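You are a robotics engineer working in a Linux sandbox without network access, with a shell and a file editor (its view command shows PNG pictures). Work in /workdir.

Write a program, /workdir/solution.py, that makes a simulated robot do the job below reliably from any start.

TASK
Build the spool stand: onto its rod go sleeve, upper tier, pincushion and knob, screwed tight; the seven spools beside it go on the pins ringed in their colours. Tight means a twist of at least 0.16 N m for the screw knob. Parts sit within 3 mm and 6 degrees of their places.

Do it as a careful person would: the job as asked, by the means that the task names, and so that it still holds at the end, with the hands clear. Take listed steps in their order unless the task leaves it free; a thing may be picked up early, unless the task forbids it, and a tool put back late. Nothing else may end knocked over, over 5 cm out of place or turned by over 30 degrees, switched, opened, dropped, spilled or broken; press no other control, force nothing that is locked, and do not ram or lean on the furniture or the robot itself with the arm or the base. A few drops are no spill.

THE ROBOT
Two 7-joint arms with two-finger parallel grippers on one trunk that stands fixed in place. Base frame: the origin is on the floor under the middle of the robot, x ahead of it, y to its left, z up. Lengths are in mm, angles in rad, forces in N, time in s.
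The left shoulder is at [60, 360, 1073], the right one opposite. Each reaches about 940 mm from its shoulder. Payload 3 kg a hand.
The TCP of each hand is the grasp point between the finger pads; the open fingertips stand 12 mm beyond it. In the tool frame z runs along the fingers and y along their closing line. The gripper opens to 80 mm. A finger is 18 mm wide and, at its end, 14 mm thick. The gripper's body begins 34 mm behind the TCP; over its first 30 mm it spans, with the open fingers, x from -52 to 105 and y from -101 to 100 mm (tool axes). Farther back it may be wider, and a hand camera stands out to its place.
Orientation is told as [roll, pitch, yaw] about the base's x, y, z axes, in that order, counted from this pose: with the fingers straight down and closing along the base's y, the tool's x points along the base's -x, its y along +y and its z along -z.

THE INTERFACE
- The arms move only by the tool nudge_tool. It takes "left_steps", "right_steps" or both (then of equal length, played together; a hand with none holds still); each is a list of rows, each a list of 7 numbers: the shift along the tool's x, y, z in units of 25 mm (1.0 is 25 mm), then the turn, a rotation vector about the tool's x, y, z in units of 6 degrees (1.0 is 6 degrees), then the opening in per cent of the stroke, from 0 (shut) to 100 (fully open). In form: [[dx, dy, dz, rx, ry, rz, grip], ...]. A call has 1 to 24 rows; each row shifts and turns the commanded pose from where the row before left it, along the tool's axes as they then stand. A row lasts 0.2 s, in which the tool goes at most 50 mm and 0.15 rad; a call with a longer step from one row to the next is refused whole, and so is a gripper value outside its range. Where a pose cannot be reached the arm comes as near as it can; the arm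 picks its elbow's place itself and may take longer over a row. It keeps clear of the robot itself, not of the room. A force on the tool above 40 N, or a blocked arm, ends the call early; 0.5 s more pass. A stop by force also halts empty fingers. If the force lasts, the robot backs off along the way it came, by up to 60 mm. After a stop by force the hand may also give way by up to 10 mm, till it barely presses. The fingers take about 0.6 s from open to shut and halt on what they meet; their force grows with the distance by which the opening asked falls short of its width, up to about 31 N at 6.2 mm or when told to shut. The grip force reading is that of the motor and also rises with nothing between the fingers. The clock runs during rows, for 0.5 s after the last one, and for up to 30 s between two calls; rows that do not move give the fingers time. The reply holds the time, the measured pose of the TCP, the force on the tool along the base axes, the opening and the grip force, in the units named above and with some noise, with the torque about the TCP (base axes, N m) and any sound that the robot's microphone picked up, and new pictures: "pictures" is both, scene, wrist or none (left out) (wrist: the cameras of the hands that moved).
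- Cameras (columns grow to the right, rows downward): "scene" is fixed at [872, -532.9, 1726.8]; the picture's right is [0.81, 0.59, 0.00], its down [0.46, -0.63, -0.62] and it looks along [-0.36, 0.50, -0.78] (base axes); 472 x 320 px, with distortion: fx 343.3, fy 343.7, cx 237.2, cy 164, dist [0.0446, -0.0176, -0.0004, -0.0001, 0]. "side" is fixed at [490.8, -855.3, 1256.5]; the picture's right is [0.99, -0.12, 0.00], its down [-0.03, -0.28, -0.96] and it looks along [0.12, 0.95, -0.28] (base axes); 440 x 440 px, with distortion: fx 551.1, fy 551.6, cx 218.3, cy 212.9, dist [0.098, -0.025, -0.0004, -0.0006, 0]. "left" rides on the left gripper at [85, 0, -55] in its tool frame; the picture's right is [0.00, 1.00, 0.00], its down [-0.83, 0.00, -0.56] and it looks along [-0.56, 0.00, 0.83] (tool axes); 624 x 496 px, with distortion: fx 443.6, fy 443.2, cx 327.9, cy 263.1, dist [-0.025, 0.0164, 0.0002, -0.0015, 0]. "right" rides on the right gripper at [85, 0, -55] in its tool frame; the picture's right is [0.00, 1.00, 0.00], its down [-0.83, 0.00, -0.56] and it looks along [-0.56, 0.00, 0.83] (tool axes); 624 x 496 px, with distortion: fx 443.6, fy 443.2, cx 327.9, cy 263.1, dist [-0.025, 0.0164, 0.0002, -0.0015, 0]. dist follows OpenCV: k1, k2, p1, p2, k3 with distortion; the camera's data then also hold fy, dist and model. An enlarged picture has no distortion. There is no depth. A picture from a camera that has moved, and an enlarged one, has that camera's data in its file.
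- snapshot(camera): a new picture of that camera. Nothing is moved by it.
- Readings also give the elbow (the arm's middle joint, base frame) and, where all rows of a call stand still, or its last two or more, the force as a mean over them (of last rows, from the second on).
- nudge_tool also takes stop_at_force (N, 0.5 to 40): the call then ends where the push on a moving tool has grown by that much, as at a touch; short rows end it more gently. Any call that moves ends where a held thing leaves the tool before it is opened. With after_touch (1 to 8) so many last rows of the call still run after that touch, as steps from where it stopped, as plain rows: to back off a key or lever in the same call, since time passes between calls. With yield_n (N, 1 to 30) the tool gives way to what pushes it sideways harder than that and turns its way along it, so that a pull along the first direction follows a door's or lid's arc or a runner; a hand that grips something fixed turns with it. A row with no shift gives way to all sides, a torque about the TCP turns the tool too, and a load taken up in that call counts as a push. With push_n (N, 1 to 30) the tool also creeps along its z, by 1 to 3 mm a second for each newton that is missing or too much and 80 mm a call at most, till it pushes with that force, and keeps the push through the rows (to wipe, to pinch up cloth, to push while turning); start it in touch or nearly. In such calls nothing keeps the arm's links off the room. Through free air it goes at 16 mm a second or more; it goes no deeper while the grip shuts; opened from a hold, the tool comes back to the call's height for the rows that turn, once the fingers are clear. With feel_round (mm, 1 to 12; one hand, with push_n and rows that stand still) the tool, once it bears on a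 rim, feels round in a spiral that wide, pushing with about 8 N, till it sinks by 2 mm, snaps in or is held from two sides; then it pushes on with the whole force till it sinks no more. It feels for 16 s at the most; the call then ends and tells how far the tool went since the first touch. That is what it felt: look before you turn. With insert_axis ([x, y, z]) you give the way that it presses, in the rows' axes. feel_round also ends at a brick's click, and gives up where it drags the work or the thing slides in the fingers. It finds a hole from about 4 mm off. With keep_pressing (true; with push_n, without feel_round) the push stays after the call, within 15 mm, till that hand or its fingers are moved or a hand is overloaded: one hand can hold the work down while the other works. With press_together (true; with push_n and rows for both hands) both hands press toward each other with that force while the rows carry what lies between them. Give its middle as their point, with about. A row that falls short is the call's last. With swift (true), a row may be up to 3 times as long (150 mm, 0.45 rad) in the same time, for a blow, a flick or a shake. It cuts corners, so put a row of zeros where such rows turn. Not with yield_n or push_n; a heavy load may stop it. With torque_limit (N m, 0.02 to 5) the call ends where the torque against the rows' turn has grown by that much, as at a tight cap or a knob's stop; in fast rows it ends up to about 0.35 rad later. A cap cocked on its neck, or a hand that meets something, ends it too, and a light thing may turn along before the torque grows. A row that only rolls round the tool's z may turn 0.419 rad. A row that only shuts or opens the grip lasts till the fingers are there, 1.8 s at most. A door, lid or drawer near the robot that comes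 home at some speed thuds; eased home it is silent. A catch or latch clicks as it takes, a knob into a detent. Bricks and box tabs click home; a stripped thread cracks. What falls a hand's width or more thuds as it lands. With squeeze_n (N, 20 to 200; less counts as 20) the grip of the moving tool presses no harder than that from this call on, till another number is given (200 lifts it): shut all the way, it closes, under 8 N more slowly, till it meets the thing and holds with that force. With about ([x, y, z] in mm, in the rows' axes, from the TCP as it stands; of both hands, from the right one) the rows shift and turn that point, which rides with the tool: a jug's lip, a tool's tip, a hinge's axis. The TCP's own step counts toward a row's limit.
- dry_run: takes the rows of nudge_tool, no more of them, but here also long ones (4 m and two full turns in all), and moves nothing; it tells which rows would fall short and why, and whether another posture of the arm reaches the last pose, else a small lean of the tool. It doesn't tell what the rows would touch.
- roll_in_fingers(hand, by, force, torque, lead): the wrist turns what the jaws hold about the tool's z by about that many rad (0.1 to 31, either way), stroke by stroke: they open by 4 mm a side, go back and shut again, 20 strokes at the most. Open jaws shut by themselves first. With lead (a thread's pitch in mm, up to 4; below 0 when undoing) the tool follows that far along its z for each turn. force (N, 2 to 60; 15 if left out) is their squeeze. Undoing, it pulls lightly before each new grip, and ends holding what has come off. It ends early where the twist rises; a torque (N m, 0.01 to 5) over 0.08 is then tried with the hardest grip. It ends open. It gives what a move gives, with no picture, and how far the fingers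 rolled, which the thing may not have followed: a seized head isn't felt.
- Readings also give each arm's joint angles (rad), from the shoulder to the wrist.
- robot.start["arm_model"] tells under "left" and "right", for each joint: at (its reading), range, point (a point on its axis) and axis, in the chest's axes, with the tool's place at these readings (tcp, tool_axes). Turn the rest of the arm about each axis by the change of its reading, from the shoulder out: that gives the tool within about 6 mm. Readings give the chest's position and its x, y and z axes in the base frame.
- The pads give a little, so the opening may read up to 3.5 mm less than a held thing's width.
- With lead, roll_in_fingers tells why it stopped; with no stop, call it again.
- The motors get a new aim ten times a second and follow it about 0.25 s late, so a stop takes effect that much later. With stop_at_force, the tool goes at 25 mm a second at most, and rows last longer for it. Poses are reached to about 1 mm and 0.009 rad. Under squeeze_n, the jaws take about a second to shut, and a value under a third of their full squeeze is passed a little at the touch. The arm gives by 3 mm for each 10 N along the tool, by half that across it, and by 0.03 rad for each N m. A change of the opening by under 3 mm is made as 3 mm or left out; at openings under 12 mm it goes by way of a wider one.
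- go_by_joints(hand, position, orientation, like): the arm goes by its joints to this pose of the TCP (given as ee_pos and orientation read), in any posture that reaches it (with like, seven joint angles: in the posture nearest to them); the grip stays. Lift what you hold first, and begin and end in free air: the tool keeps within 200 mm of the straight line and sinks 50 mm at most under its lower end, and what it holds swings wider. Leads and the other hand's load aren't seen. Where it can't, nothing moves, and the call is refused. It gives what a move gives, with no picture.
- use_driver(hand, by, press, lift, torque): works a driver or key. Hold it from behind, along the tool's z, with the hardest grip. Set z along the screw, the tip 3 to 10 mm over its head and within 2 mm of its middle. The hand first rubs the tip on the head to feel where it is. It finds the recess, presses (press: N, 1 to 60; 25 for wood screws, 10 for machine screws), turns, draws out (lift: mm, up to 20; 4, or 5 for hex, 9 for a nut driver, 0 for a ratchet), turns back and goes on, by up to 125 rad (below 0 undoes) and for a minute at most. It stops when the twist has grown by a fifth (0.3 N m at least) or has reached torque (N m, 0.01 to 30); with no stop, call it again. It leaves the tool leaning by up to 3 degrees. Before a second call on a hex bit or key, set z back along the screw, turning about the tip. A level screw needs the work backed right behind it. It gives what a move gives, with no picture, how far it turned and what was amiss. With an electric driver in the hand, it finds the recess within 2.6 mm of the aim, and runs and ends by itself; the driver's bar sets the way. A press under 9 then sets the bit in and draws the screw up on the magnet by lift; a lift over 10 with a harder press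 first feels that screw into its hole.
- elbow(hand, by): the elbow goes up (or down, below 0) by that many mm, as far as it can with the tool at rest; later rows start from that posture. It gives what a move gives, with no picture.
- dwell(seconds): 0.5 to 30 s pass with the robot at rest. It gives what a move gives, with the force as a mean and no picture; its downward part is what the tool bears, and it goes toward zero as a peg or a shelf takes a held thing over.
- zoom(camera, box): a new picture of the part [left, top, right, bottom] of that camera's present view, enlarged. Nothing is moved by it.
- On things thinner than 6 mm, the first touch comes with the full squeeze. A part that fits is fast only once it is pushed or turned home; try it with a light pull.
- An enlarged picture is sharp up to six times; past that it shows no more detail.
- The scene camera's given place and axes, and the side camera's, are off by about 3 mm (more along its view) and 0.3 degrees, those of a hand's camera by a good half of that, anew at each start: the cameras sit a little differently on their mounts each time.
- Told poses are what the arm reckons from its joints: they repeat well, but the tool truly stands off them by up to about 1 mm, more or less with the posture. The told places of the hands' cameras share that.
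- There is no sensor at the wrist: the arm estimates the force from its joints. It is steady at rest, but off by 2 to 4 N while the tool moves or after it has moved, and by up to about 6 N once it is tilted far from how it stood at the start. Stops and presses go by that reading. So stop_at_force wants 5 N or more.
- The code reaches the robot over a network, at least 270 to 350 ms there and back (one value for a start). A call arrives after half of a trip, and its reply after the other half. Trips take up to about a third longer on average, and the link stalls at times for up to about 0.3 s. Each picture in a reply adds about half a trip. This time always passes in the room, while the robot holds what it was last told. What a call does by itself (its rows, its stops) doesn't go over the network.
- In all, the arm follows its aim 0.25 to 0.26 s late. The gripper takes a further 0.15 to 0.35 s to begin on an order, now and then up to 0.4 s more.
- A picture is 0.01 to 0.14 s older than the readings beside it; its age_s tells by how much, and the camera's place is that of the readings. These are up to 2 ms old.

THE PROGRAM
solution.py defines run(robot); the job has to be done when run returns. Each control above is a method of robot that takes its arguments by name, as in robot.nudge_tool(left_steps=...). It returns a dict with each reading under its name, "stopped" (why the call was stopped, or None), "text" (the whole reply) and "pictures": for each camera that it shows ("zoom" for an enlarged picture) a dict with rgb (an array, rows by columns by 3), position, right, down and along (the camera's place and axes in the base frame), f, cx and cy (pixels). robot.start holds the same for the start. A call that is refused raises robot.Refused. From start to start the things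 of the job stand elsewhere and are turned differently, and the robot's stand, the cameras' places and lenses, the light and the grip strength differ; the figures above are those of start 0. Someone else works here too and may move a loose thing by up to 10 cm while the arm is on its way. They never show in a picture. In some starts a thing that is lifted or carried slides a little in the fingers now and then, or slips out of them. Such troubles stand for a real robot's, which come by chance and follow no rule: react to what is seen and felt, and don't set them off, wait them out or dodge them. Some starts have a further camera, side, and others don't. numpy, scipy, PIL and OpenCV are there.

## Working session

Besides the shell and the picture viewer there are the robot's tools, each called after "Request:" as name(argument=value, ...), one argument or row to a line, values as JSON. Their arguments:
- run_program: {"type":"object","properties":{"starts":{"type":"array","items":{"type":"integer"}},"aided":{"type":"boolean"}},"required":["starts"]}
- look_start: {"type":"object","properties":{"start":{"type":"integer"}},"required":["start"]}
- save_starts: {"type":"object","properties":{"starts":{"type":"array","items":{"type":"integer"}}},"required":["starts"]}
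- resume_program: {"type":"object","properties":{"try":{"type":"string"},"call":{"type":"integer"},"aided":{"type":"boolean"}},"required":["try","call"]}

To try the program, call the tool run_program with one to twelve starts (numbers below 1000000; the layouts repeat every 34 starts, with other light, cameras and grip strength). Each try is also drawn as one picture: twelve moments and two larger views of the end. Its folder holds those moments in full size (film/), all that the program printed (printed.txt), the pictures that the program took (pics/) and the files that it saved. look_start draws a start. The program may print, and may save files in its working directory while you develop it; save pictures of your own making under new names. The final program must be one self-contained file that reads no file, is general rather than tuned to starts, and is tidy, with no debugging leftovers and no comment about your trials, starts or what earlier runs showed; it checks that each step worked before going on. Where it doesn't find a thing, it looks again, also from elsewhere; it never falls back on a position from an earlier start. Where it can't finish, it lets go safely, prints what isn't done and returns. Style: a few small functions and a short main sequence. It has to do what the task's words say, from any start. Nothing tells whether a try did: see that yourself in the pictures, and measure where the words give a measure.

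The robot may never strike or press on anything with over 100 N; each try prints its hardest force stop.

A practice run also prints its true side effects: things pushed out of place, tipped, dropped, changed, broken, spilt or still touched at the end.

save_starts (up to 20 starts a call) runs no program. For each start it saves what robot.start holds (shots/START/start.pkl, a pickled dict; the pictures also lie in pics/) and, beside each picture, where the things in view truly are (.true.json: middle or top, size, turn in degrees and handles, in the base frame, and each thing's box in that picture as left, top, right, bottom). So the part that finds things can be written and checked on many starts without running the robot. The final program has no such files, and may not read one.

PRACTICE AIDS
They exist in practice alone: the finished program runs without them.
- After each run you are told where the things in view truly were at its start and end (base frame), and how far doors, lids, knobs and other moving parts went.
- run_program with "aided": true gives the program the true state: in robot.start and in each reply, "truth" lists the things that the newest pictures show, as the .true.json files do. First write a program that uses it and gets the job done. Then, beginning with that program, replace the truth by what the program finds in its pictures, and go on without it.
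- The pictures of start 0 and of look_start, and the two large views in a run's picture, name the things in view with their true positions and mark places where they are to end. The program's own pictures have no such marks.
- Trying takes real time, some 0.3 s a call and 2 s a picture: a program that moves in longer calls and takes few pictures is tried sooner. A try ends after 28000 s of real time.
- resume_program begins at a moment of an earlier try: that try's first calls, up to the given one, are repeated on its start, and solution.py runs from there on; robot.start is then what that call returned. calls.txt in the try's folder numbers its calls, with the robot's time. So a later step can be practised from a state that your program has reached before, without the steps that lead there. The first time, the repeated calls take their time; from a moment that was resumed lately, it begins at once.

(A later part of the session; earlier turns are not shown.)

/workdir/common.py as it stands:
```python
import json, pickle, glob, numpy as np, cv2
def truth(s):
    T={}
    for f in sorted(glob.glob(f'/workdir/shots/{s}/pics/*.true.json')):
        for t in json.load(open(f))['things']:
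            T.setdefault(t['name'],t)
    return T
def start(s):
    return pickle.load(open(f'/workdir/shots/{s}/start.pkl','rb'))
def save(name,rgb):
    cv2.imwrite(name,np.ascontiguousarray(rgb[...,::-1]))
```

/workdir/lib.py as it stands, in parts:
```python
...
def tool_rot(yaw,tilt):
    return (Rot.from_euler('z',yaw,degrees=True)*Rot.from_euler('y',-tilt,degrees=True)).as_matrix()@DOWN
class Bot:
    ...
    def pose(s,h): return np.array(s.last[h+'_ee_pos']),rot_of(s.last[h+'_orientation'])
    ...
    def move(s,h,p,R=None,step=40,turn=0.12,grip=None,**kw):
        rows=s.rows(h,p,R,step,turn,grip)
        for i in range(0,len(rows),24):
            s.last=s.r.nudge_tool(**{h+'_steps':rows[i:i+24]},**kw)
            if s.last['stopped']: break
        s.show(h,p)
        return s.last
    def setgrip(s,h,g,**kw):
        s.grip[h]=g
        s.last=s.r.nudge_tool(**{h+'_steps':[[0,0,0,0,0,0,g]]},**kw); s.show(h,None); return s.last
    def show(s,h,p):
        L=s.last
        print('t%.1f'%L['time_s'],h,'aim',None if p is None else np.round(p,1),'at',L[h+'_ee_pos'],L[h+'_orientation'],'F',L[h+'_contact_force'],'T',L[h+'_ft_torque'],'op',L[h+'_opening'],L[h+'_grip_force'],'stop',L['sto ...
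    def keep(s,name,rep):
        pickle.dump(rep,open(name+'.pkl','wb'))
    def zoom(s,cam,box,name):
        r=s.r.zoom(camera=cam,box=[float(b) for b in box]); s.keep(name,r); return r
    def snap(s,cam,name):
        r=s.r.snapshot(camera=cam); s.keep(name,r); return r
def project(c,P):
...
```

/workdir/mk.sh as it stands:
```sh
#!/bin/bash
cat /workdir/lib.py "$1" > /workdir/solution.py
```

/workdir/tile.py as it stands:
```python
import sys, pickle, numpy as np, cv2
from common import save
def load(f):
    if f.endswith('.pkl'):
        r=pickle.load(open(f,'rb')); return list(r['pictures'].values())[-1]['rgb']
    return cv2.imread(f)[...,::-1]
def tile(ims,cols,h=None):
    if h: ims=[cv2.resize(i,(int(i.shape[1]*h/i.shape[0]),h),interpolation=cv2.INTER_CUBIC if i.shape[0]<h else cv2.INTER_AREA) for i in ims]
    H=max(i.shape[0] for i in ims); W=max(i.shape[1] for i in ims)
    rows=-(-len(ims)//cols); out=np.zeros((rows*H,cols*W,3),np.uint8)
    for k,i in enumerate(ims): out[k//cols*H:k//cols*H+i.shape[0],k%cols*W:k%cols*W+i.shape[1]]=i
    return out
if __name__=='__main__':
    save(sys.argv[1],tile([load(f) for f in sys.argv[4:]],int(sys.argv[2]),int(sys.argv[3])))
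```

View /workdir/v/a.png

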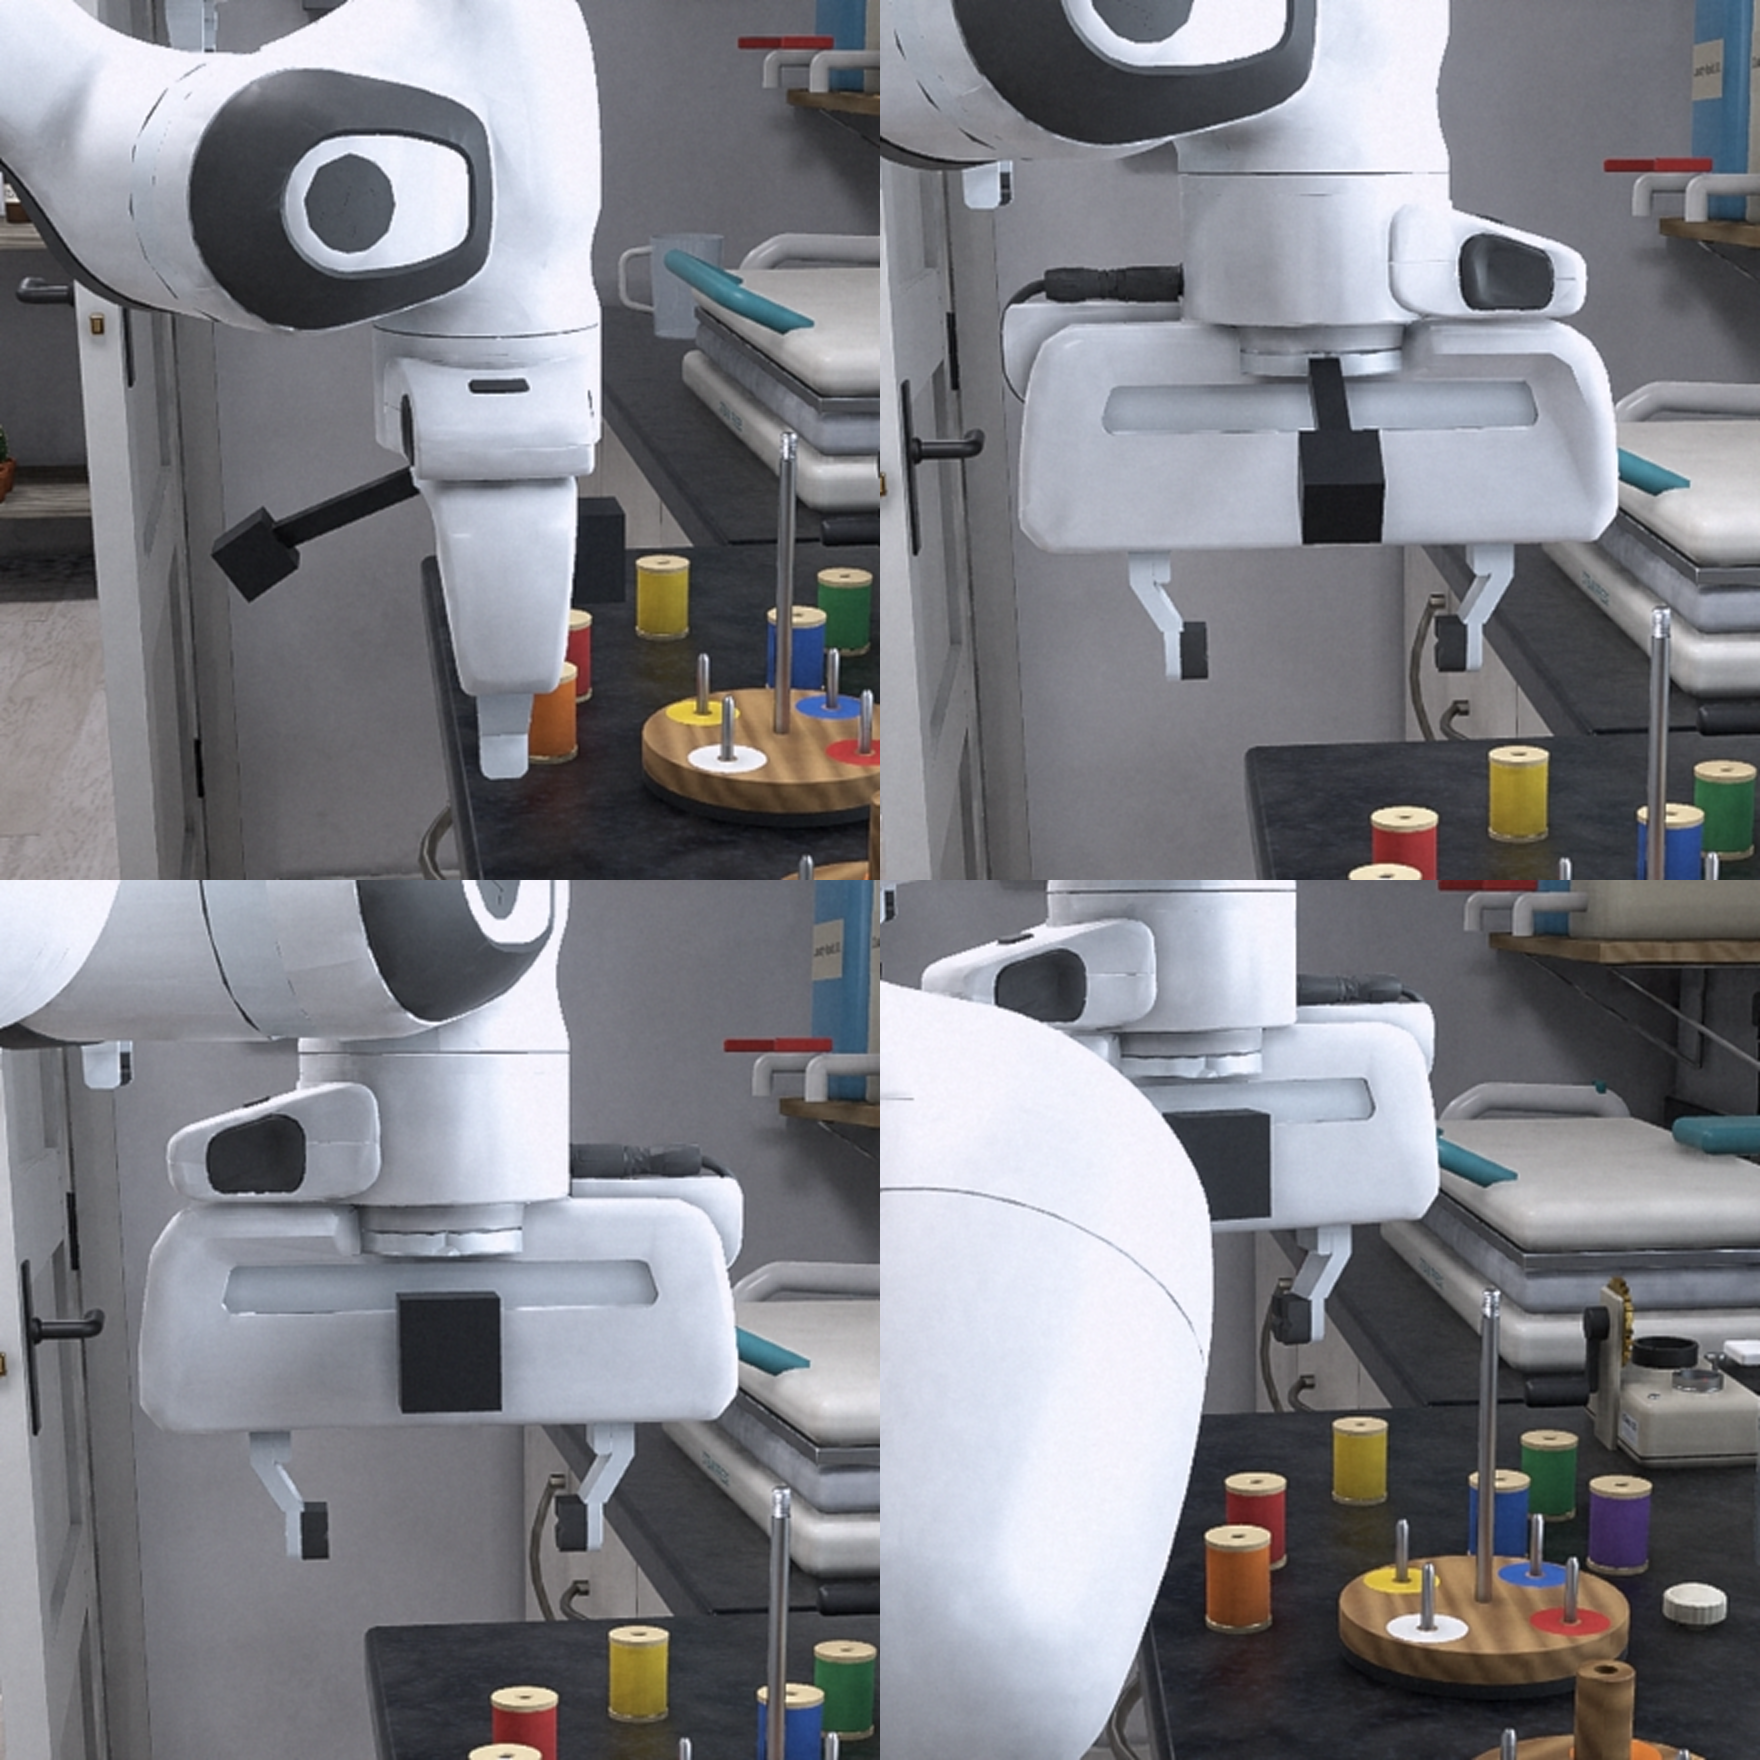

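View /workdir/runs/004_start0/film.png

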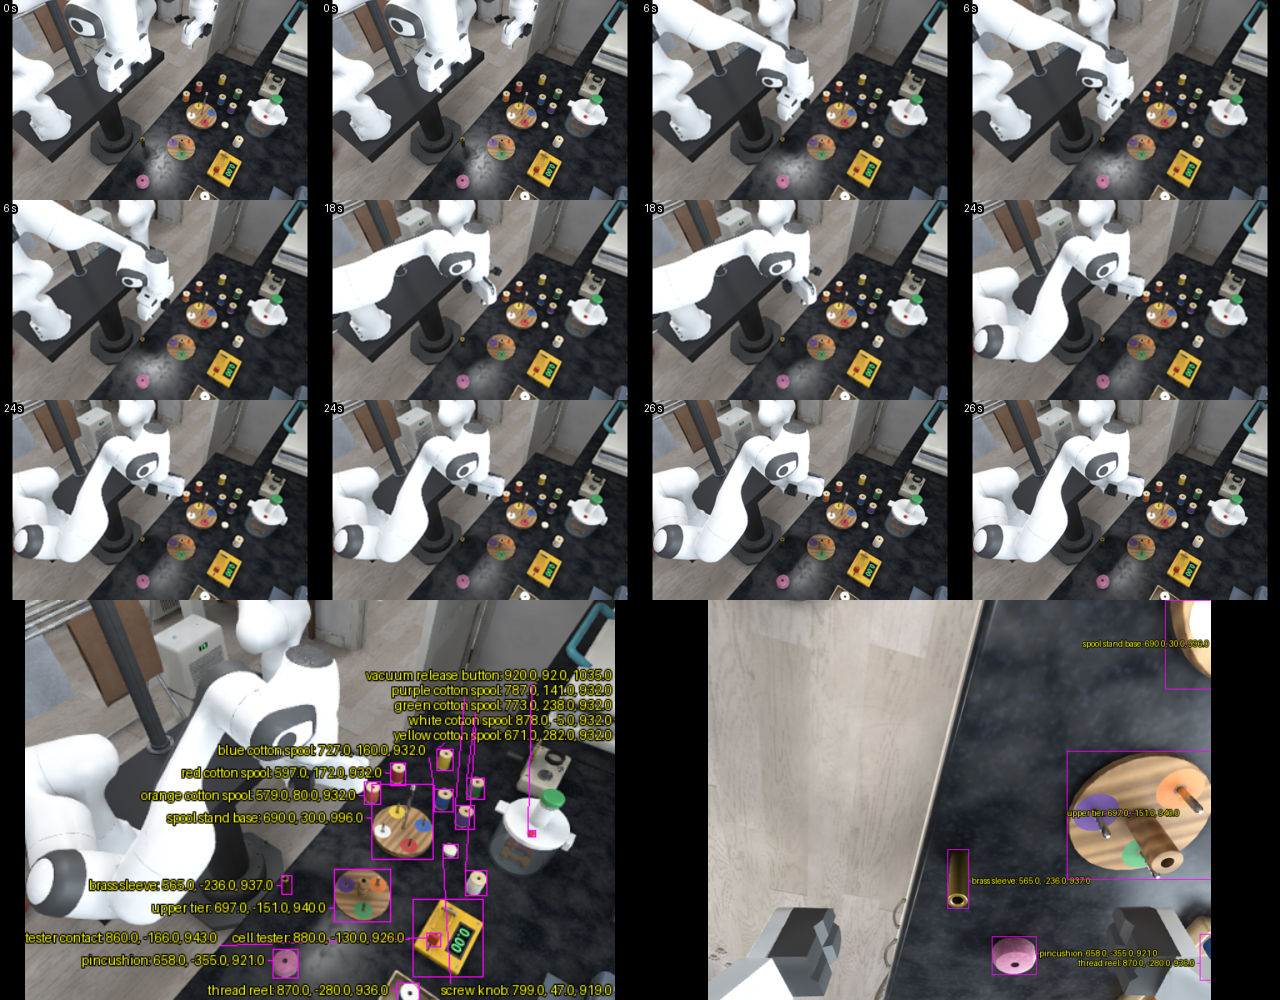

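```bash
cd /workdir; cat >> lib.py <<'EOF'
def fk(model,q,chest=np.array([0,0,1073.])):
    R=np.eye(3); t=np.zeros(3); pts=[]; axs=[]
    for p,a,q0,qi in zip(model['point'],model['axis'],model['at'],q):
        p=np.array(p); a=np.array(a); a=a/np.linalg.norm(a)
        pts.append(R@p+t+chest); axs.append(R@a)
        Ri=Rot.from_rotvec(a*(qi-q0)).as_matrix()
        t=R@(p-Ri@p)+t; R=R@Ri
    return R@np.array(model['tcp'])+t+chest, R@np.array(model['tool_axes']).T, np.array(pts), np.array(axs)
def ik(model,q,p,R,it=50):
    q=np.array(q,float); lo,hi=np.array(model['range']).T
    for _ in range(it):
        p0,R0,pts,axs=fk(model,q)
        e=np.r_[(p-p0)/1000,Rot.from_matrix(R@R0.T).as_rotvec()]
        if np.abs(e).max()<1e-5: break
        J=np.vstack([np.cross(axs,(p0-pts)/1000).T,axs.T])
        e*=min(1,0.1/np.linalg.norm(e))
        q=np.clip(q+J.T@np.linalg.solve(J@J.T+1e-5*np.eye(6),e),lo,hi)
    return q,np.linalg.norm(p-p0)
EOF
cat > e1.py <<'EOF'
def run(robot):
    b=Bot(robot); M=robot.start['arm_model']
    def mv(h,p,R,**kw):
        q0=b.last[h+'_joint angles']
        q,e=ik(M[h],q0,np.array(p,float),R,200)
        r=b.move(h,p,R,**kw)
        print('   pred',np.round(q,3),round(e,1),'\n   got ',np.array(r[h+'_joint angles']), 'fk',np.round(fk(M[h],r[h+'_joint angles'])[0],1))
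        extra=[l for l in r['text'].split('\n') if not l.startswith(('left_','right_','chest','time'))]
        print('   ',extra)
        return r
    def look(h,P,half,name):
        c=b.snap(h,name+'_full')['pictures'][h]
        u=project(c,P)[0]; f=c['f']/((np.array(P)-c['position'])@c['along'])*half
        u=np.clip(u,[f*1.258,f],[624-f*1.258,496-f])
        b.zoom(h,[u[0]-f*1.258,u[1]-f,u[0]+f*1.258,u[1]+f],name)
    mv('left',[450,400,1250],tool_rot(0,0))
    mv('right',[660,-151,1100],tool_rot(0,-25)); look('right',[697,-151,940],70,'tier_a')
    mv('right',[620,-151,1050],tool_rot(0,10)); look('right',[697,-151,940],70,'tier_b')
    mv('right',[620,-151,1150],tool_rot(0,0))
    mv('right',[640,30,1170],tool_rot(0,-25)); look('right',[690,30,960],95,'base_a'); look('right',[690,30,1075],15,'rod_a')
    mv('right',[600,-20,1110],tool_rot(30,10)); look('right',[690,30,960],105,'base_b')
    mv('right',[630,-10,1100],tool_rot(30,35)); look('right',[690,30,1075],15,'rod_b')
    b.setgrip('right',40); b.zoom('right',[160,240,482,496],'pads40')
    b.setgrip('right',0); b.zoom('right',[160,240,482,496],'pads0')
    b.setgrip('right',100)
    mv('right',[600,-100,1150],tool_rot(0,0))
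    mv('right',[560,-236,1060],tool_rot(0,-25)); look('right',[565,-236,955],25,'sleeve_a')
    mv('right',[650,-355,1040],tool_rot(0,-25)); look('right',[658,-355,925],35,'cush_a')
    mv('right',[600,-100,1150],tool_rot(0,0))
    # push the base sideways with shut fingers
    b.setgrip('right',0)
    mv('right',[690,-65,1000],tool_rot(60,25))
    mv('right',[690,-62,930],tool_rot(60,25))
    r=b.move('right',[690,-35,930],step=2,stop_at_force=25,pictures='both'); print(r['text'])
    print([t for t in r['truth'] if 'base' in t['name']])
    mv('right',[690,-62,930],tool_rot(60,25))
    mv('right',[690,-65,1050],tool_rot(60,25))
    mv('right',[500,-265,1200],tool_rot(0,0))
EOF
./mk.sh e1.py
```

```text
(no output)
```

Request:
run_program(
  starts=[0],
  aided=true,
)

```text
start 0: the program ran to its end; ended at 54 s after 39 calls; force stops 0; side effects: none; picture: runs/005_start0/film.png
truly, at the start (base frame, mm): spool stand base middle [690.0, 30.0, 996.0], turned -90.0 degrees; brass sleeve middle [565.0, -236.0, 937.0], turned -67.0 degrees; upper tier middle [697.0, -151.0, 940.0], turned -145.0 degrees; pincushion middle [658.0, -355.0, 921.0], turned -8.0 degrees; red cotton spool middle [597.0, 172.0, 932.0], turned -151.0 degrees; blue cotton spool middle [727.0, 160.0, 932.0], turned -106.0 degrees; yellow cotton spool middle [671.0, 282.0, 932.0], turned -108.0 degrees; white cotton spool middle [878.0, -5.0, 932.0], turned 139.0 degrees; green cotton spool middle [773.0, 238.0, 932.0], turned 57.0 degrees; orange cotton spool middle [579.0, 80.0, 932.0], turned -56.0 degrees; purple cotton spool middle [787.0, 141.0, 932.0], turned 72.0 degrees; screw knob middle [799.0, 47.0, 919.0], turned 61.0 degrees; vacuum pump knob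 middle [920.0, 130.0, 1103.0], slid to -0.0 (shut 0.0, open 42.0); bobbin winder crank middle [825.0, 380.0, 961.0], turned to 0.0 degrees (shut 0.0, open 360.0); vacuum treat jar lid middle [918.0, 130.0, 1035.0], turned to -0.0 degrees (shut 0.0, open 100.0); vacuum release button middle [920.0, 92.0, 1035.0], slid to -0.0 (shut 0.0, open 3.0)
truly, at the end (base frame, mm): spool stand base middle [691.0, 44.0, 996.0], turned -90.0 degrees; brass sleeve middle [565.0, -236.0, 937.0], turned -67.0 degrees; upper tier middle [697.0, -151.0, 940.0], turned -145.0 degrees; pincushion middle [658.0, -355.0, 921.0], turned -8.0 degrees; red cotton spool middle [597.0, 172.0, 932.0], turned -151.0 degrees; blue cotton spool middle [727.0, 160.0, 932.0], turned -106.0 degrees; yellow cotton spool middle [671.0, 282.0, 932.0], turned -108.0 degrees; white cotton spool middle [878.0, -5.0, 932.0], turned 139.0 degrees; green cotton spool middle [773.0, 238.0, 932.0], turned 57.0 degrees; orange cotton spool middle [579.0, 80.0, 932.0], turned -56.0 degrees; purple cotton spool middle [787.0, 141.0, 932.0], turned 72.0 degrees; screw knob middle [799.0, 47.0, 919.0], turned 61.0 degrees
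truly, parts that move: vacuum pump knob slides from 0 (shut) to 42 (open) mm: -0 at the start, -0 to -0 on the way, -0 at the end; bobbin winder crank turns from 0 (shut) to 360 (open) degrees: 0 at the start, 0 to 0 on the way, 0 at the end; vacuum treat jar lid turns from 0 (shut) to 100 (open) degrees: -0 at the start, -0 to -0 on the way, -0 at the end; vacuum release button slides from 0 (shut) to 3 (open) mm: -0 at the start, -0 to -0 on the way, -0 at the end; tester contact slides from 0 (shut) to 22 (open) mm: -0 at the start, -0 to -0 on the way, -0 at the end
 -62 930] at [689.9, -61.6, 928.9] [0.0, -0.433, 1.051] F [-0.3, -0.4, 1.3] T [-0.01, -0.01, 0.16] op 0.0 24.1 stop None
   pred [ 0.125  0.505  0.32   1.894  0.27   0.43  -0.893] 0.0 
   got  [ 0.126  0.51   0.321  1.89   0.264  0.433 -0.89 ] fk [689.7 -60.7 928.2]
    ["right joints allow a turn about the tool's z of: [3.316, -3.491]"]
t47.9 right aim [690 -35 930] at [691.0, -39.6, 929.5] [0.0, -0.429, 1.047] F [0.7, -7.1, 0.6] T [0.13, 0.01, 0.23] op 0.0 24.5 stop None
time_s: 47.9
left_ee_pos: [450.1, 400.0, 1249.9]
left_orientation: [0.0, 0.0, 0.0]
left_contact_force: [-1.4, -0.6, -2.0]
left_ft_torque: [-0.02, -0.16, 0.01]
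left_opening: 79.9
left_grip_force: 0.1
left_joint angles: [0.07, -0.517, -0.127, 2.119, -0.063, 1.536, -0.04]
left_elbow: [-24.0, 376.0, 1387.9]
right_ee_pos: [691.0, -39.6, 929.5]
right_orientation: [0.0, -0.429, 1.047]
right_contact_force: [0.7, -7.1, 0.6]
right_ft_torque: [0.13, 0.01, 0.23]
right_opening: 0.0
right_grip_force: 24.5
right_joint angles: [0.173, 0.531, 0.302, 1.85, 0.236, 0.442, -0.833]
right_elbow: [280.1, -297.1, 1306.1]
right joints allow a turn about the tool's z of: [3.316, -3.491]
chest position: [-0.0, -0.0, 1072.9]
chest axes: [[1.0, 0.0, 0.0], [0.0, 1.0, 0.0002], [0.0, -0.0002, 1.0]]
[{'name': 'spool stand base', 'centre': [691.0, 44.0, 996.0], 'size': [136.0, 136.0, 172.0], 'yaw': -90.0, 'tilt': 0, 'foot_top_z': [910.0, 1082.0]}]
t49.4 right aim [690 -62 930] at [689.3, -57.8, 930.0] [-0.004, -0.438, 1.049] F [0.1, 0.9, 0.4] T [-0.09, 0.01, 0.14] op 0.0 24.4 stop None
   pred [ 0.121  0.506  0.324  1.894  0.266  0.43  -0.89 ] 0.0 
   got  [ 0.127  0.508  0.325  1.892  0.26   0.424 -0.881] fk [689.5 -57.9 930.2]
    ["right joints allow a turn about the tool's z of: [3.316, -3.491]"]
t51.1 right aim [ 690  -65 1050] at [689.8, -66.0, 1050.3] [-0.002, -0.437, 1.049] F [1.1, 0.8, 0.2] T [-0.07, 0.17, 0.09] op 0.0 24.5 stop None
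   pred [ 0.105  0.324  0.324  1.827  0.256  0.67  -0.827] 0.0 
   got  [ 0.099  0.321  0.328  1.831  0.255  0.668 -0.827] fk [ 689.8  -66.3 1050.9]
    ["right joints allow a turn about the tool's z of: [2.967, -3.491]"]
t53.9 right aim [ 500 -265 1200] at [500.3, -264.9, 1200.9] [0.001, 0.005, -0.007] F [0.8, -0.5, -0.6] T [0.07, 0.08, 0.11] op 0.0 24.1 stop None
   pred [-0.016 -0.356  0.193  2.108  0.068  1.384  0.153] 0.0 
   got  [-0.016 -0.353  0.192  2.103  0.07   1.391  0.157] fk [ 500.1 -265.  1200.5]
    ["right joints allow a turn about the tool's z of: [2.793, -4.014]"]
```

```bash
cd /workdir; d=runs/005_start0; grep -v "joints allow" $d/printed.txt | head -48 | cut -c1-200; python3 tile.py v/a.png 3 496 $d/tier_a.pkl $d/tier_b.pkl $d/base_a.pkl $d/base_b.pkl $d/rod_a.pkl $d/rod_b.pkl $d/pads40.pkl $d/sleeve_a.pkl $d/cush_a.pkl
```

```text
t2.1 left aim [ 450  400 1250] at [450.0, 400.9, 1249.9] [-0.002, -0.002, -0.002] F [1.1, -0.4, -0.7] T [-0.1, 0.01, -0.06] op 79.9 0.0 stop None
   pred [ 0.07  -0.517 -0.127  2.119 -0.063  1.536 -0.039] 0.0 
   got  [ 0.07  -0.518 -0.131  2.121 -0.061  1.534 -0.042] fk [ 449.9  401.1 1249.7]
t4.9 right aim [ 660 -151 1100] at [659.7, -151.2, 1101.3] [0.0, 0.436, 0.002] F [-1.0, 1.1, 2.6] T [-0.04, 0.04, 0.11] op 79.9 0.1 stop None
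   pred [0.177 0.608 0.178 1.089 0.044 1.865 0.349] 0.0 
   got  [0.18  0.606 0.175 1.089 0.045 1.868 0.346] fk [ 659.1 -150.8 1100.9]
t8.0 right aim [ 620 -151 1050] at [620.3, -151.7, 1049.7] [0.0, -0.171, 0.0] F [0.6, -0.7, 0.0] T [0.13, 0.05, 0.12] op 79.9 0.0 stop None
   pred [ 0.204  0.092  0.17   2.057 -0.106  0.834  0.437] 0.0 
   got  [ 0.206  0.093  0.168  2.056 -0.103  0.838  0.433] fk [ 619.5 -150.8 1049.4]
t11.3 right aim [ 620 -151 1150] at [619.6, -150.2, 1149.3] [-0.002, 0.0, 0.002] F [-0.1, 1.6, -0.1] T [-0.13, 0.06, 0.04] op 79.9 0.1 stop None
   pred [ 0.196  0.114  0.17   1.723 -0.02   1.306  0.371] 0.0 
   got  [ 0.199  0.115  0.171  1.723 -0.023  1.306  0.372] fk [ 619.5 -149.6 1149.4]
t13.3 right aim [ 640   30 1170] at [636.3, -10.5, 1166.6] [0.003, 0.33, -0.004] F [0.3, -0.4, 1.6] T [0.05, 0.06, 0.1] op 79.9 0.0 stop None
   pred [ 0.474  1.053  0.309  0.327 -0.019  2.314  0.695] 121.4 
   got  [0.414 0.873 0.237 0.464 0.005 2.091 0.6  ] fk [ 637.   -10.8 1166.8]
t17.9 right aim [ 600  -20 1110] at [599.2, -20.9, 1108.9] [0.004, -0.166, 0.525] F [0.5, 0.1, 0.5] T [-0.02, 0.06, 0.15] op 79.9 0.2 stop None
   pred [ 0.643  1.728  0.051  0.105 -0.293  2.888 -0.189] 310.0 
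   got  [ 0.349  0.159  0.227  1.817 -0.045  1.005  0.066] fk [ 598.8  -20.4 1108.7]
t20.7 right aim [ 630  -10 1100] at [630.1, -9.8, 1100.5] [0.002, -0.617, 0.523] F [0.1, -0.4, 1.4] T [-0.07, 0.01, 0.21] op 79.9 0.0 stop None
   pred [ 0.343  0.119  0.208  2.08  -0.106  0.336  0.107] 0.0 
   got  [ 0.342  0.119  0.209  2.082 -0.103  0.328  0.105] fk [ 630.    -9.5 1100.3]
t23.2 right aim None at [630.2, -9.9, 1100.3] [0.002, -0.616, 0.523] F [0.1, -0.4, 1.3] T [-0.06, 0.01, 0.22] op 32.3 0.1 stop None
t25.2 right aim None at [630.2, -9.9, 1100.3] [0.002, -0.616, 0.523] F [0.0, -0.4, 1.3] T [-0.05, 0.0, 0.22] op 0.0 21.4 stop None
t27.6 right aim None at [630.2, -9.9, 1100.3] [0.002, -0.616, 0.523] F [0.1, -0.4, 1.2] T [-0.05, -0.01, 0.2] op 79.9 0.0 stop None
t29.9 right aim [ 600 -100 1150] at [598.9, -99.8, 1151.3] [-0.002, -0.002, 0.0] F [0.2, -0.7, 1.1] T [0.07, 0.01, 0.21] op 79.9 0.1 stop None
   pred [ 0.309  0.119  0.148  1.716 -0.018  1.308  0.461] 0.0 
   got  [ 0.311  0.115  0.15   1.717 -0.019  1.309  0.463] fk [ 598.4  -98.4 1151.8]
t31.7 right aim [ 560 -236 1060] at [560.8, -235.6, 1059.7] [0.002, 0.438, 0.002] F [-2.5, 0.6, 1.8] T [0.01, -0.11, 0.11] op 79.9 0.0 stop None
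   pred [0.165 0.178 0.046 1.824 0.081 1.567 0.194] 0.0 
   got  [0.161 0.182 0.051 1.82  0.082 1.569 0.192] fk [ 560.7 -235.1 1059.4]
t34.5 right aim [ 650 -355 1040] at [650.0, -355.6, 1040.4] [0.002, 0.438, 0.003] F [-0.4, -1.1, 1.6] T [0.15, 0.02, 0.01] op 79.9 0.0 stop None
   pred [ 0.04   0.441 -0.04   1.492  0.017  1.645 -0.003] 0.0 
   got  [ 0.035  0.443 -0.035  1.487  0.016  1.649 -0.007] fk [ 650.5 -355.  1040.8]
t38.0 right aim [ 600 -100 1150] at [600.9, -98.9, 1148.0] [-0.007, -0.002, -0.007] F [0.2, -1.1, -1.4] T [0.19, 0.02, 0.11] op 79.9 0.1 stop None
   pred [ 0.316  0.119  0.141  1.716 -0.017  1.308  0.46 ] 0.0 
   got  [ 0.316  0.124  0.145  1.712 -0.026  1.307  0.475] fk [ 601.   -98.6 1149. ]
t40.1 right aim None at [600.6, -98.5, 1147.8] [-0.003, 0.0, -0.007] F [-0.2, -0.9, -1.2] T [0.14, -0.01, 0.05] op 0.0 24.2 stop None
t43.0 right aim [ 690  -65 1000] at [689.8, -66.0, 1001.6] [-0.002, -0.44, 1.052] F [1.0, -0.3, 1.6] T [-0.06, 0.15, 0.18] op 0.0 24.4 stop None
   pred [ 0.121  0.388  0.312  1.87   0.271  0.567 -0.861] 0.0 
   got  [ 0.11   0.386  0.323  1.873  0.272  0.565 -0.869] fk [ 689.7  -65.4 1000.8]
t44.2 right aim [690 -62 930] at [689.9, -61.6, 928.9] [0.0, -0.433, 1.051] F [-0.3, -0.4, 1.3] T [-0.01, -0.01, 0.16] op 0.0 24.1 stop None
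   pred [ 0.125  0.505  0.32   1.894  0.27   0.43  -0.893] 0.0 
   got  [ 0.126  0.51   0.321  1.89   0.264  0.433 -0.89 ] fk [689.7 -60.7 928.2]
t47.9 right aim [690 -35 930] at [691.0, -39.6, 929.5] [0.0, -0.429, 1.047] F [0.7, -7.1, 0.6] T [0.13, 0.01, 0.23] op 0.0 24.5 stop None
time_s: 47.9
left_ee_pos: [450.1, 400.0, 1249.9]
left_orientation: [0.0, 0.0, 0.0]
left_contact_force: [-1.4, -0.6, -2.0]
```

View /workdir/v/a.png

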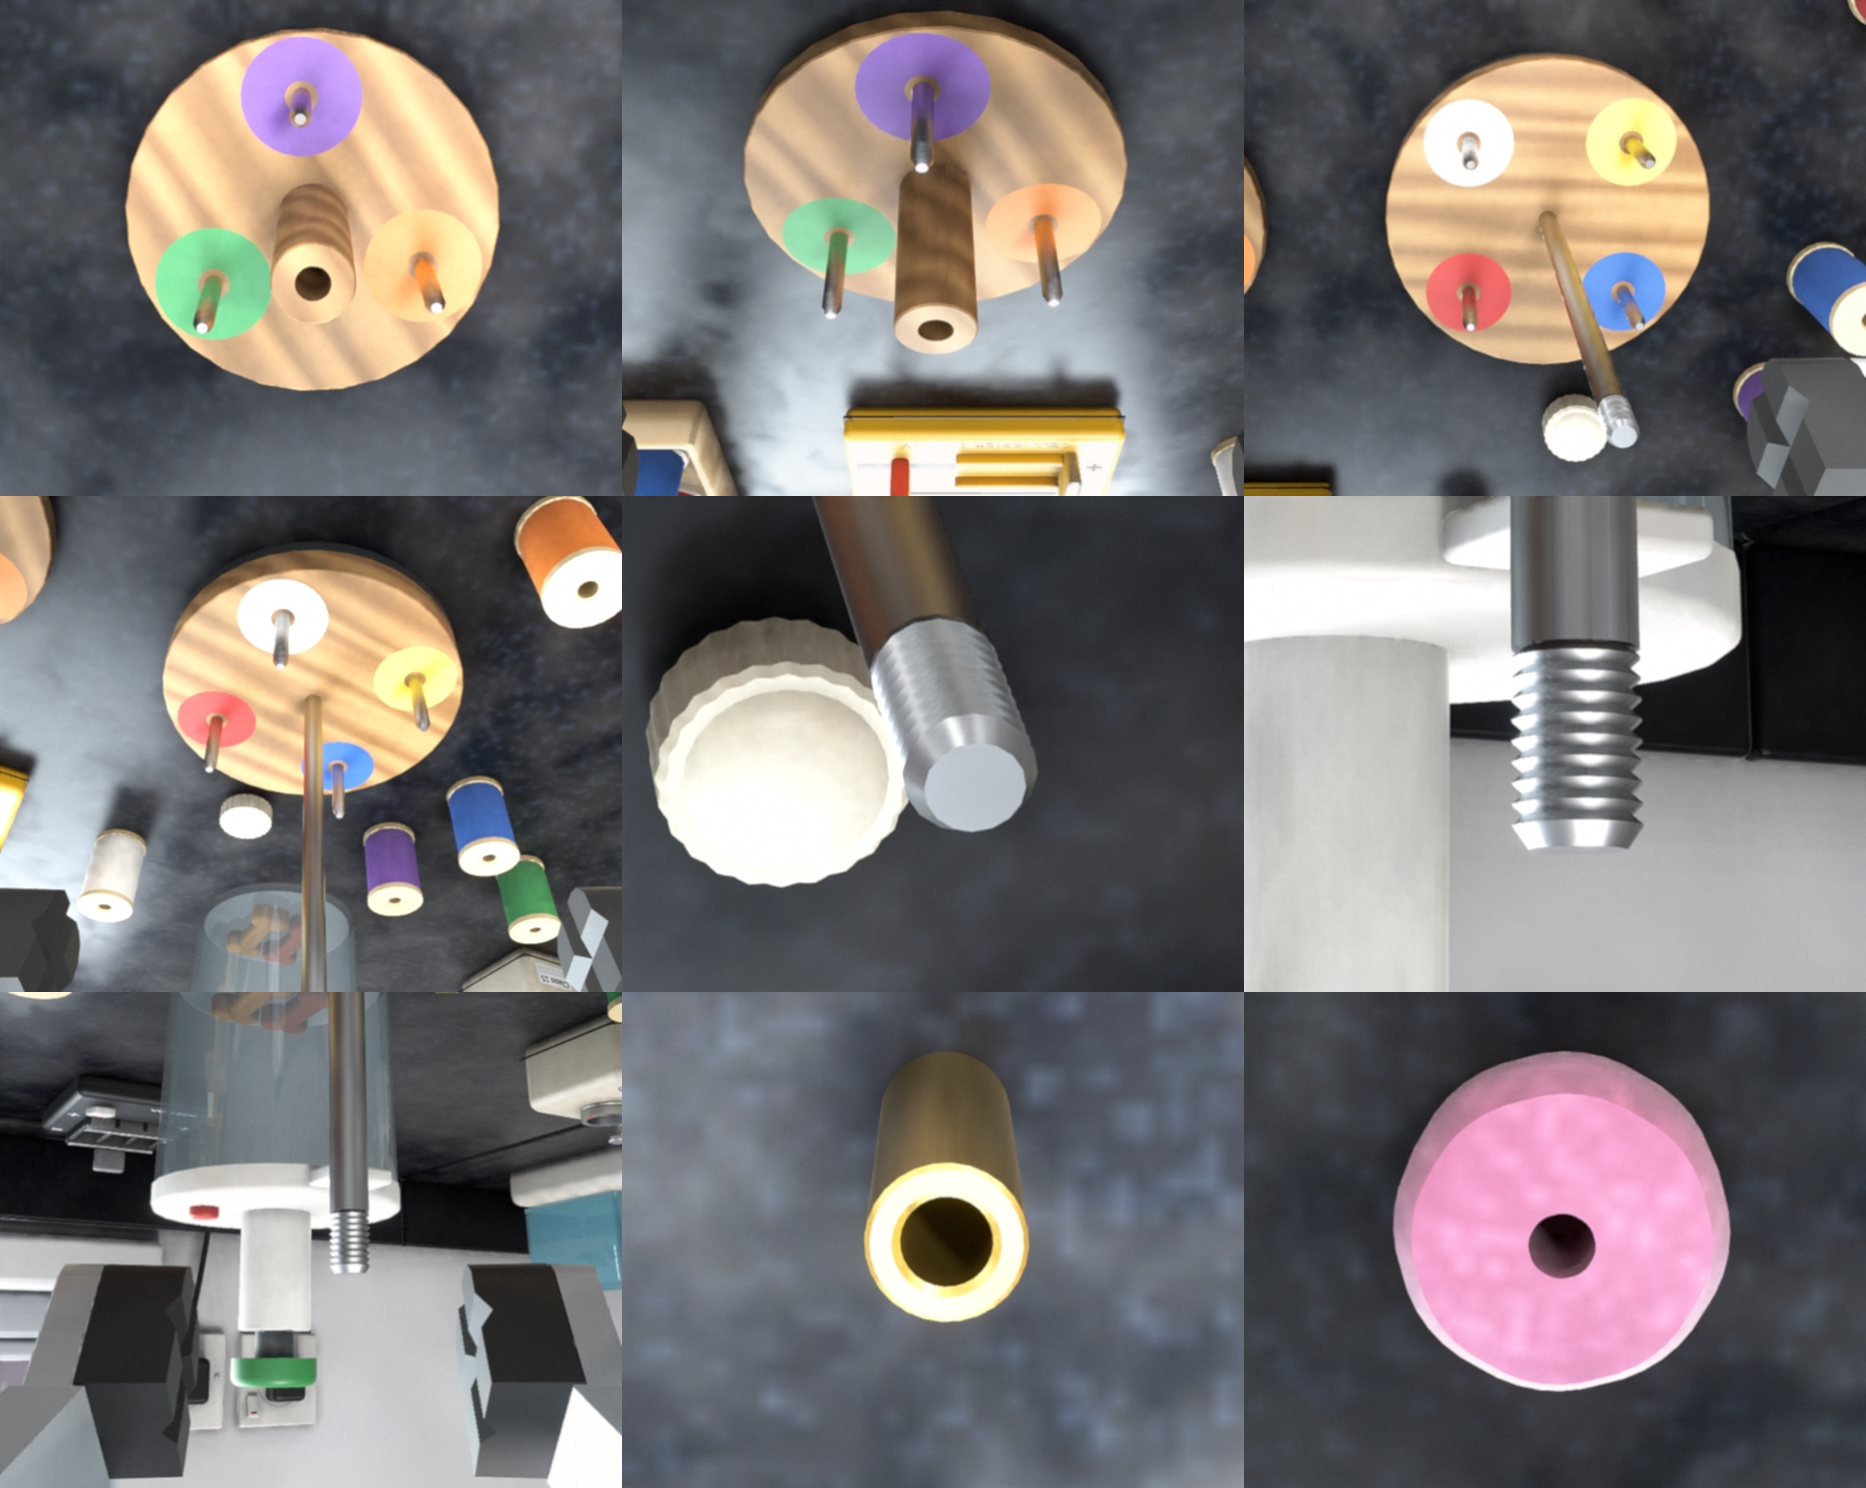

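```bash
cd /workdir; cat > geo.py <<'EOF'
import pickle, numpy as np
from lib import project
def cam(f):
    r=pickle.load(open(f,'rb')); return list(r['pictures'].values())[-1]
def ray(c,u,v):
    d=c['along']+c['right']*(u-c['cx'])/c['f']+c['down']*(v-c['cy'])/c.get('fy',c['f']); return d/np.linalg.norm(d)
def at_z(c,u,v,z):
    d=ray(c,u,v); return c['position']+d*(z-c['position'][2])/d[2]
def tri(*obs):
    A=np.zeros((3,3)); b=np.zeros(3)
    for c,u,v in obs:
        d=ray(c,u,v); M=np.eye(3)-np.outer(d,d); A+=M; b+=M@c['position']
    return np.linalg.solve(A,b)
EOF
python3 -c "
from geo import *
np.set_printoptions(precision=1,suppress=True)
d='runs/005_start0/'
a=cam(d+'base_a.pkl'); b=cam(d+'base_b.pkl'); print(a['rgb'].shape)
W=622
for n,(ua,va,ub,vb) in dict(white=(1469,143,283,617),wtip=(1470,165,280,665),yellow=(1631,142,414,678),ytip=(1649,164,423,727),red=(1468,293,216,719),rtip=(1469,327,210,769),blue=(1623,291,337,765),btip=(1639,326,339,815),rod=(1547,217,313,701)).items():
    print(n,tri((a,ua-2*W,va),(b,ub,vb-496)))
ra=cam(d+'rod_a.pkl'); rb=cam(d+'rod_b.pkl')
print('rodtop',tri((ra,974-W,788-496),(rb,1577-2*W,848-496)))
a=cam(d+'tier_a.pkl'); b=cam(d+'tier_b.pkl')
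for n,(ua,va,ub,vb) in dict(purple=(301,97,922,88),ptip=(300,119,921,167),green=(213,284,839,236),gtip=(202,328,831,314),orange=(423,265,1043,223),otip=(436,308,1053,301),hub=(313,283,935,330)).items():
    print(n,tri((a,ua,va),(b,ub-W,vb)))
def width(c,u0,u1,v,z): return np.linalg.norm(at_z(c,u0,v,z)-at_z(c,u1,v,z))
print('hub',width(a,272,355,283,970),'bore',width(a,295,331,283,970),'ring',width(a,241,362,97,918),'inner',width(a,285,317,97,918),'pin',width(a,291,311,105,930))
s=cam(d+'sleeve_a.pkl'); print('sleeve',width(s,865-W,1028-W,1242-992,964),width(s,900-W,993-W,1242-992,964),width(s,891-W,1002-W,1242-992,964),at_z(s,946.5-W,1242-992,964))
s=cam(d+'cush_a.pkl'); print('cush',width(s,1394-2*W,1730-2*W,1230-992,927),width(s,1412-2*W,1712-2*W,1245-992,932),width(s,1529-2*W,1595-2*W,1245-992,932),at_z(s,1562-2*W,1245-992,932))
a=cam(d+'base_a.pkl'); print('ring',width(a,1424-2*W,1514-2*W,143,932))
print('rod',np.linalg.norm(rb['position'][:2]-[690,30])*np.linalg.norm(ray(rb,1512-2*W,100)-ray(rb,1639-2*W,100)),'thread len',np.linalg.norm(rb['position'][:2]-[690,30])*np.linalg.norm(ray(rb,1577-2*W,645-496)-ray(rb,1577-2*W,848-496)))
# side views
d='runs/003_start0/'; k=440/560
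def zh(c,u,v,xy):
    r=ray(c,u*k,v*k); t=(np.array(xy)-c['position'][:2])@r[:2]/(r[:2]@r[:2]); return c['position'][2]+t*r[2]
def ww(c,u0,u1,v,P): return np.linalg.norm(np.array(P)-c['position'])*np.linalg.norm(ray(c,u0*k,v*k)-ray(c,u1*k,v*k))
c=cam(d+'z_spool.pkl'); print('spool flange',ww(c,1280-1120,1507-1120,690-560,[579,80,953]),'thread',ww(c,1285-1120,1504-1120,850-560,[579,80,933]),'bore',ww(c,1367-1120,1420-1120,687-560,[579,80,953]),'flange t',zh(c,273,720-560,[577.5,64])-zh(c,273,740-560,[577.5,64]))
c=cam(d+'z_knob.pkl'); print('knob',ww(c,705-560,971-560,800-560,[799,47,923]),'neck',ww(c,765-560,903-560,905-560,[799,47,912]),'head h',zh(c,278,826-560,[794,33])-zh(c,278,902-560,[794,33]),'neck h',zh(c,278,902-560,[794,33])-zh(c,278,927-560,[796.5,39.5]),'top',zh(c,278,776-560,[799,47]),'rim',zh(c,278,826-560,[794,33]), 'foot',zh(c,278,927-560,[796.5,39.5]))
c=cam(d+'z_tier.pkl'); print('pin',ww(c,687-560,710-560,320,[661,-157,935]),'disc t',zh(c,280,464,[680,-206])-zh(c,280,491,[680,-206]))
"

```

```text
(497, 624, 3)
white [655.4  -2.5 932.5]
wtip [655.6  -2.8 963.6]
yellow [655.6  63.6 931.9]
ytip [655.7  63.6 962.9]
red [722.1  -2.8 932.5]
rtip [720.9  -2.8 964.9]
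blue [722.   63.9 931.7]
btip [721.6  63.5 963.8]
rod [686.4  29.5 936.3]
rodtop [ 688.8   31.  1081.2]
purple [ 658.3 -154.2  916.2]
ptip [ 658.1 -154.1  948. ]
green [ 718.2 -181.6  916.2]
gtip [ 718.2 -181.4  947.3]
orange [ 711.6 -116.1  916.5]
otip [ 712.2 -116.1  947. ]
hub [ 695.8 -150.5  968.9]
hub 20.868886630734288 bore 9.051572612016011 ring 36.43901839701978 inner 9.636772722038426 pin 5.76283884944779
sleeve 15.721942832611976 8.970188209192797 10.706353677040639 [ 562.7 -234.6  964. ]
cush 47.02964717829942 41.00406784996068 9.020894738691172 [ 656.5 -354.   932. ]
ring 36.78405254021481
rod 7.752027341127202 thread len 11.916371698260999
spool flange 31.892000310581412 thread 30.938179616885556 bore 7.447155047182646 flange t 2.910277726126992
knob 30.059902286594557 neck 15.644285262711188 head h 9.132246289672594 neck h 5.556718084631939 top 926.5479827073195 rim 925.7086785988336 foot 911.019714224529
pin 5.715827334593877 disc t 7.044021713347092
```

```bash
cd /workdir; cat >> lib.py <<'EOF'
def yt(R):
    y=R[:,1]; psi=np.degrees(np.arctan2(-y[0],y[1])); d=np.array([np.cos(np.radians(psi)),np.sin(np.radians(psi)),0])
    return psi,np.degrees(np.arctan2(R[:,2]@d,-R[2,2]))
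def go(b,h,p,psi,al,psi0,step=40,turn=7,**kw):
    p0,R=b.pose(h); ps,a0=yt(R); ps+=360*round((psi0-ps)/360)
    n=int(max(1,np.ceil(np.linalg.norm(p-p0)/step),np.ceil(np.hypot(psi-ps,al-a0)/turn)))
    rows=[]; q=p0
    for i in range(1,n+1):
        t=i/n; p1=p0+(np.array(p)-p0)*t; R1=tool_rot(ps+(psi-ps)*t,a0+(al-a0)*t)
        rows.append([*map(float,R.T@(p1-q)/25),*map(float,Rot.from_matrix(R.T@R1).as_rotvec(degrees=True)/6),b.grip[h]]); q=p1; R=R1
    for i in range(0,n,24):
        b.last=b.r.nudge_tool(**{h+'_steps':rows[i:i+24]},**kw)
        if b.last['stopped']: break
    b.show(h,p); return b.last
EOF
cat > e1.py <<'EOF'
def run(robot):
    b=Bot(robot)
    def tr(r,name):
        for t in r.get('truth',[]):
            if name in t['name']: print('    TRUTH',t['centre'],t['tilt'],t['size'],t['foot_top_z'])
    def test(h,name,xy,z,psi,al,psi0,tag):
        p=np.array([*xy,z],float)
        go(b,h,p+[0,0,150],psi,al,psi0); go(b,h,p+[0,0,60],psi,al,psi); b.snap(h,tag+'_pre')
        go(b,h,p,psi,al,psi,step=15); go(b,h,p,psi,al,psi)
        tr(b.setgrip(h,0,pictures='wrist'),name)
        r=go(b,h,p+[0,0,40],psi,al,psi,step=15,pictures='wrist'); tr(r,name); b.keep(tag,r)
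        go(b,h,p+[0,0,0.5],psi,al,psi,step=10)
        r=b.setgrip(h,100,pictures='wrist'); tr(r,name)
        go(b,h,p+[0,0,150],psi,al,psi)
    print('resolution')
    for dx in (0,0,0.3,0.3,0.3,0.3,-0.3,-0.3,-0.3,1,1,-1,-1,0):
        b.last=robot.nudge_tool(left_steps=[[dx/25,0,0,0,0,0,100]]); print(dx,b.last['left_ee_pos'],b.last['left_orientation'])
    test('left','yellow',(671,282),945,0,0,0,'s0')
    test('left','yellow',(671,282),945,-30,20,0,'s20')
    test('left','yellow',(671,282),945,-30,35,-30,'s35')
    go(b,'left',np.array([560,300,1200.]),-30,0,-30)
    test('left','yellow',(671,282),945,-200,-50,-30,'s-50')
    go(b,'right',np.array([500,-236,1200.]),170,0,0)
    test('right','sleeve',(565,-236),956,180,-70,170,'sl-70')
EOF
./mk.sh e1.py
```

```text
(no output)
```

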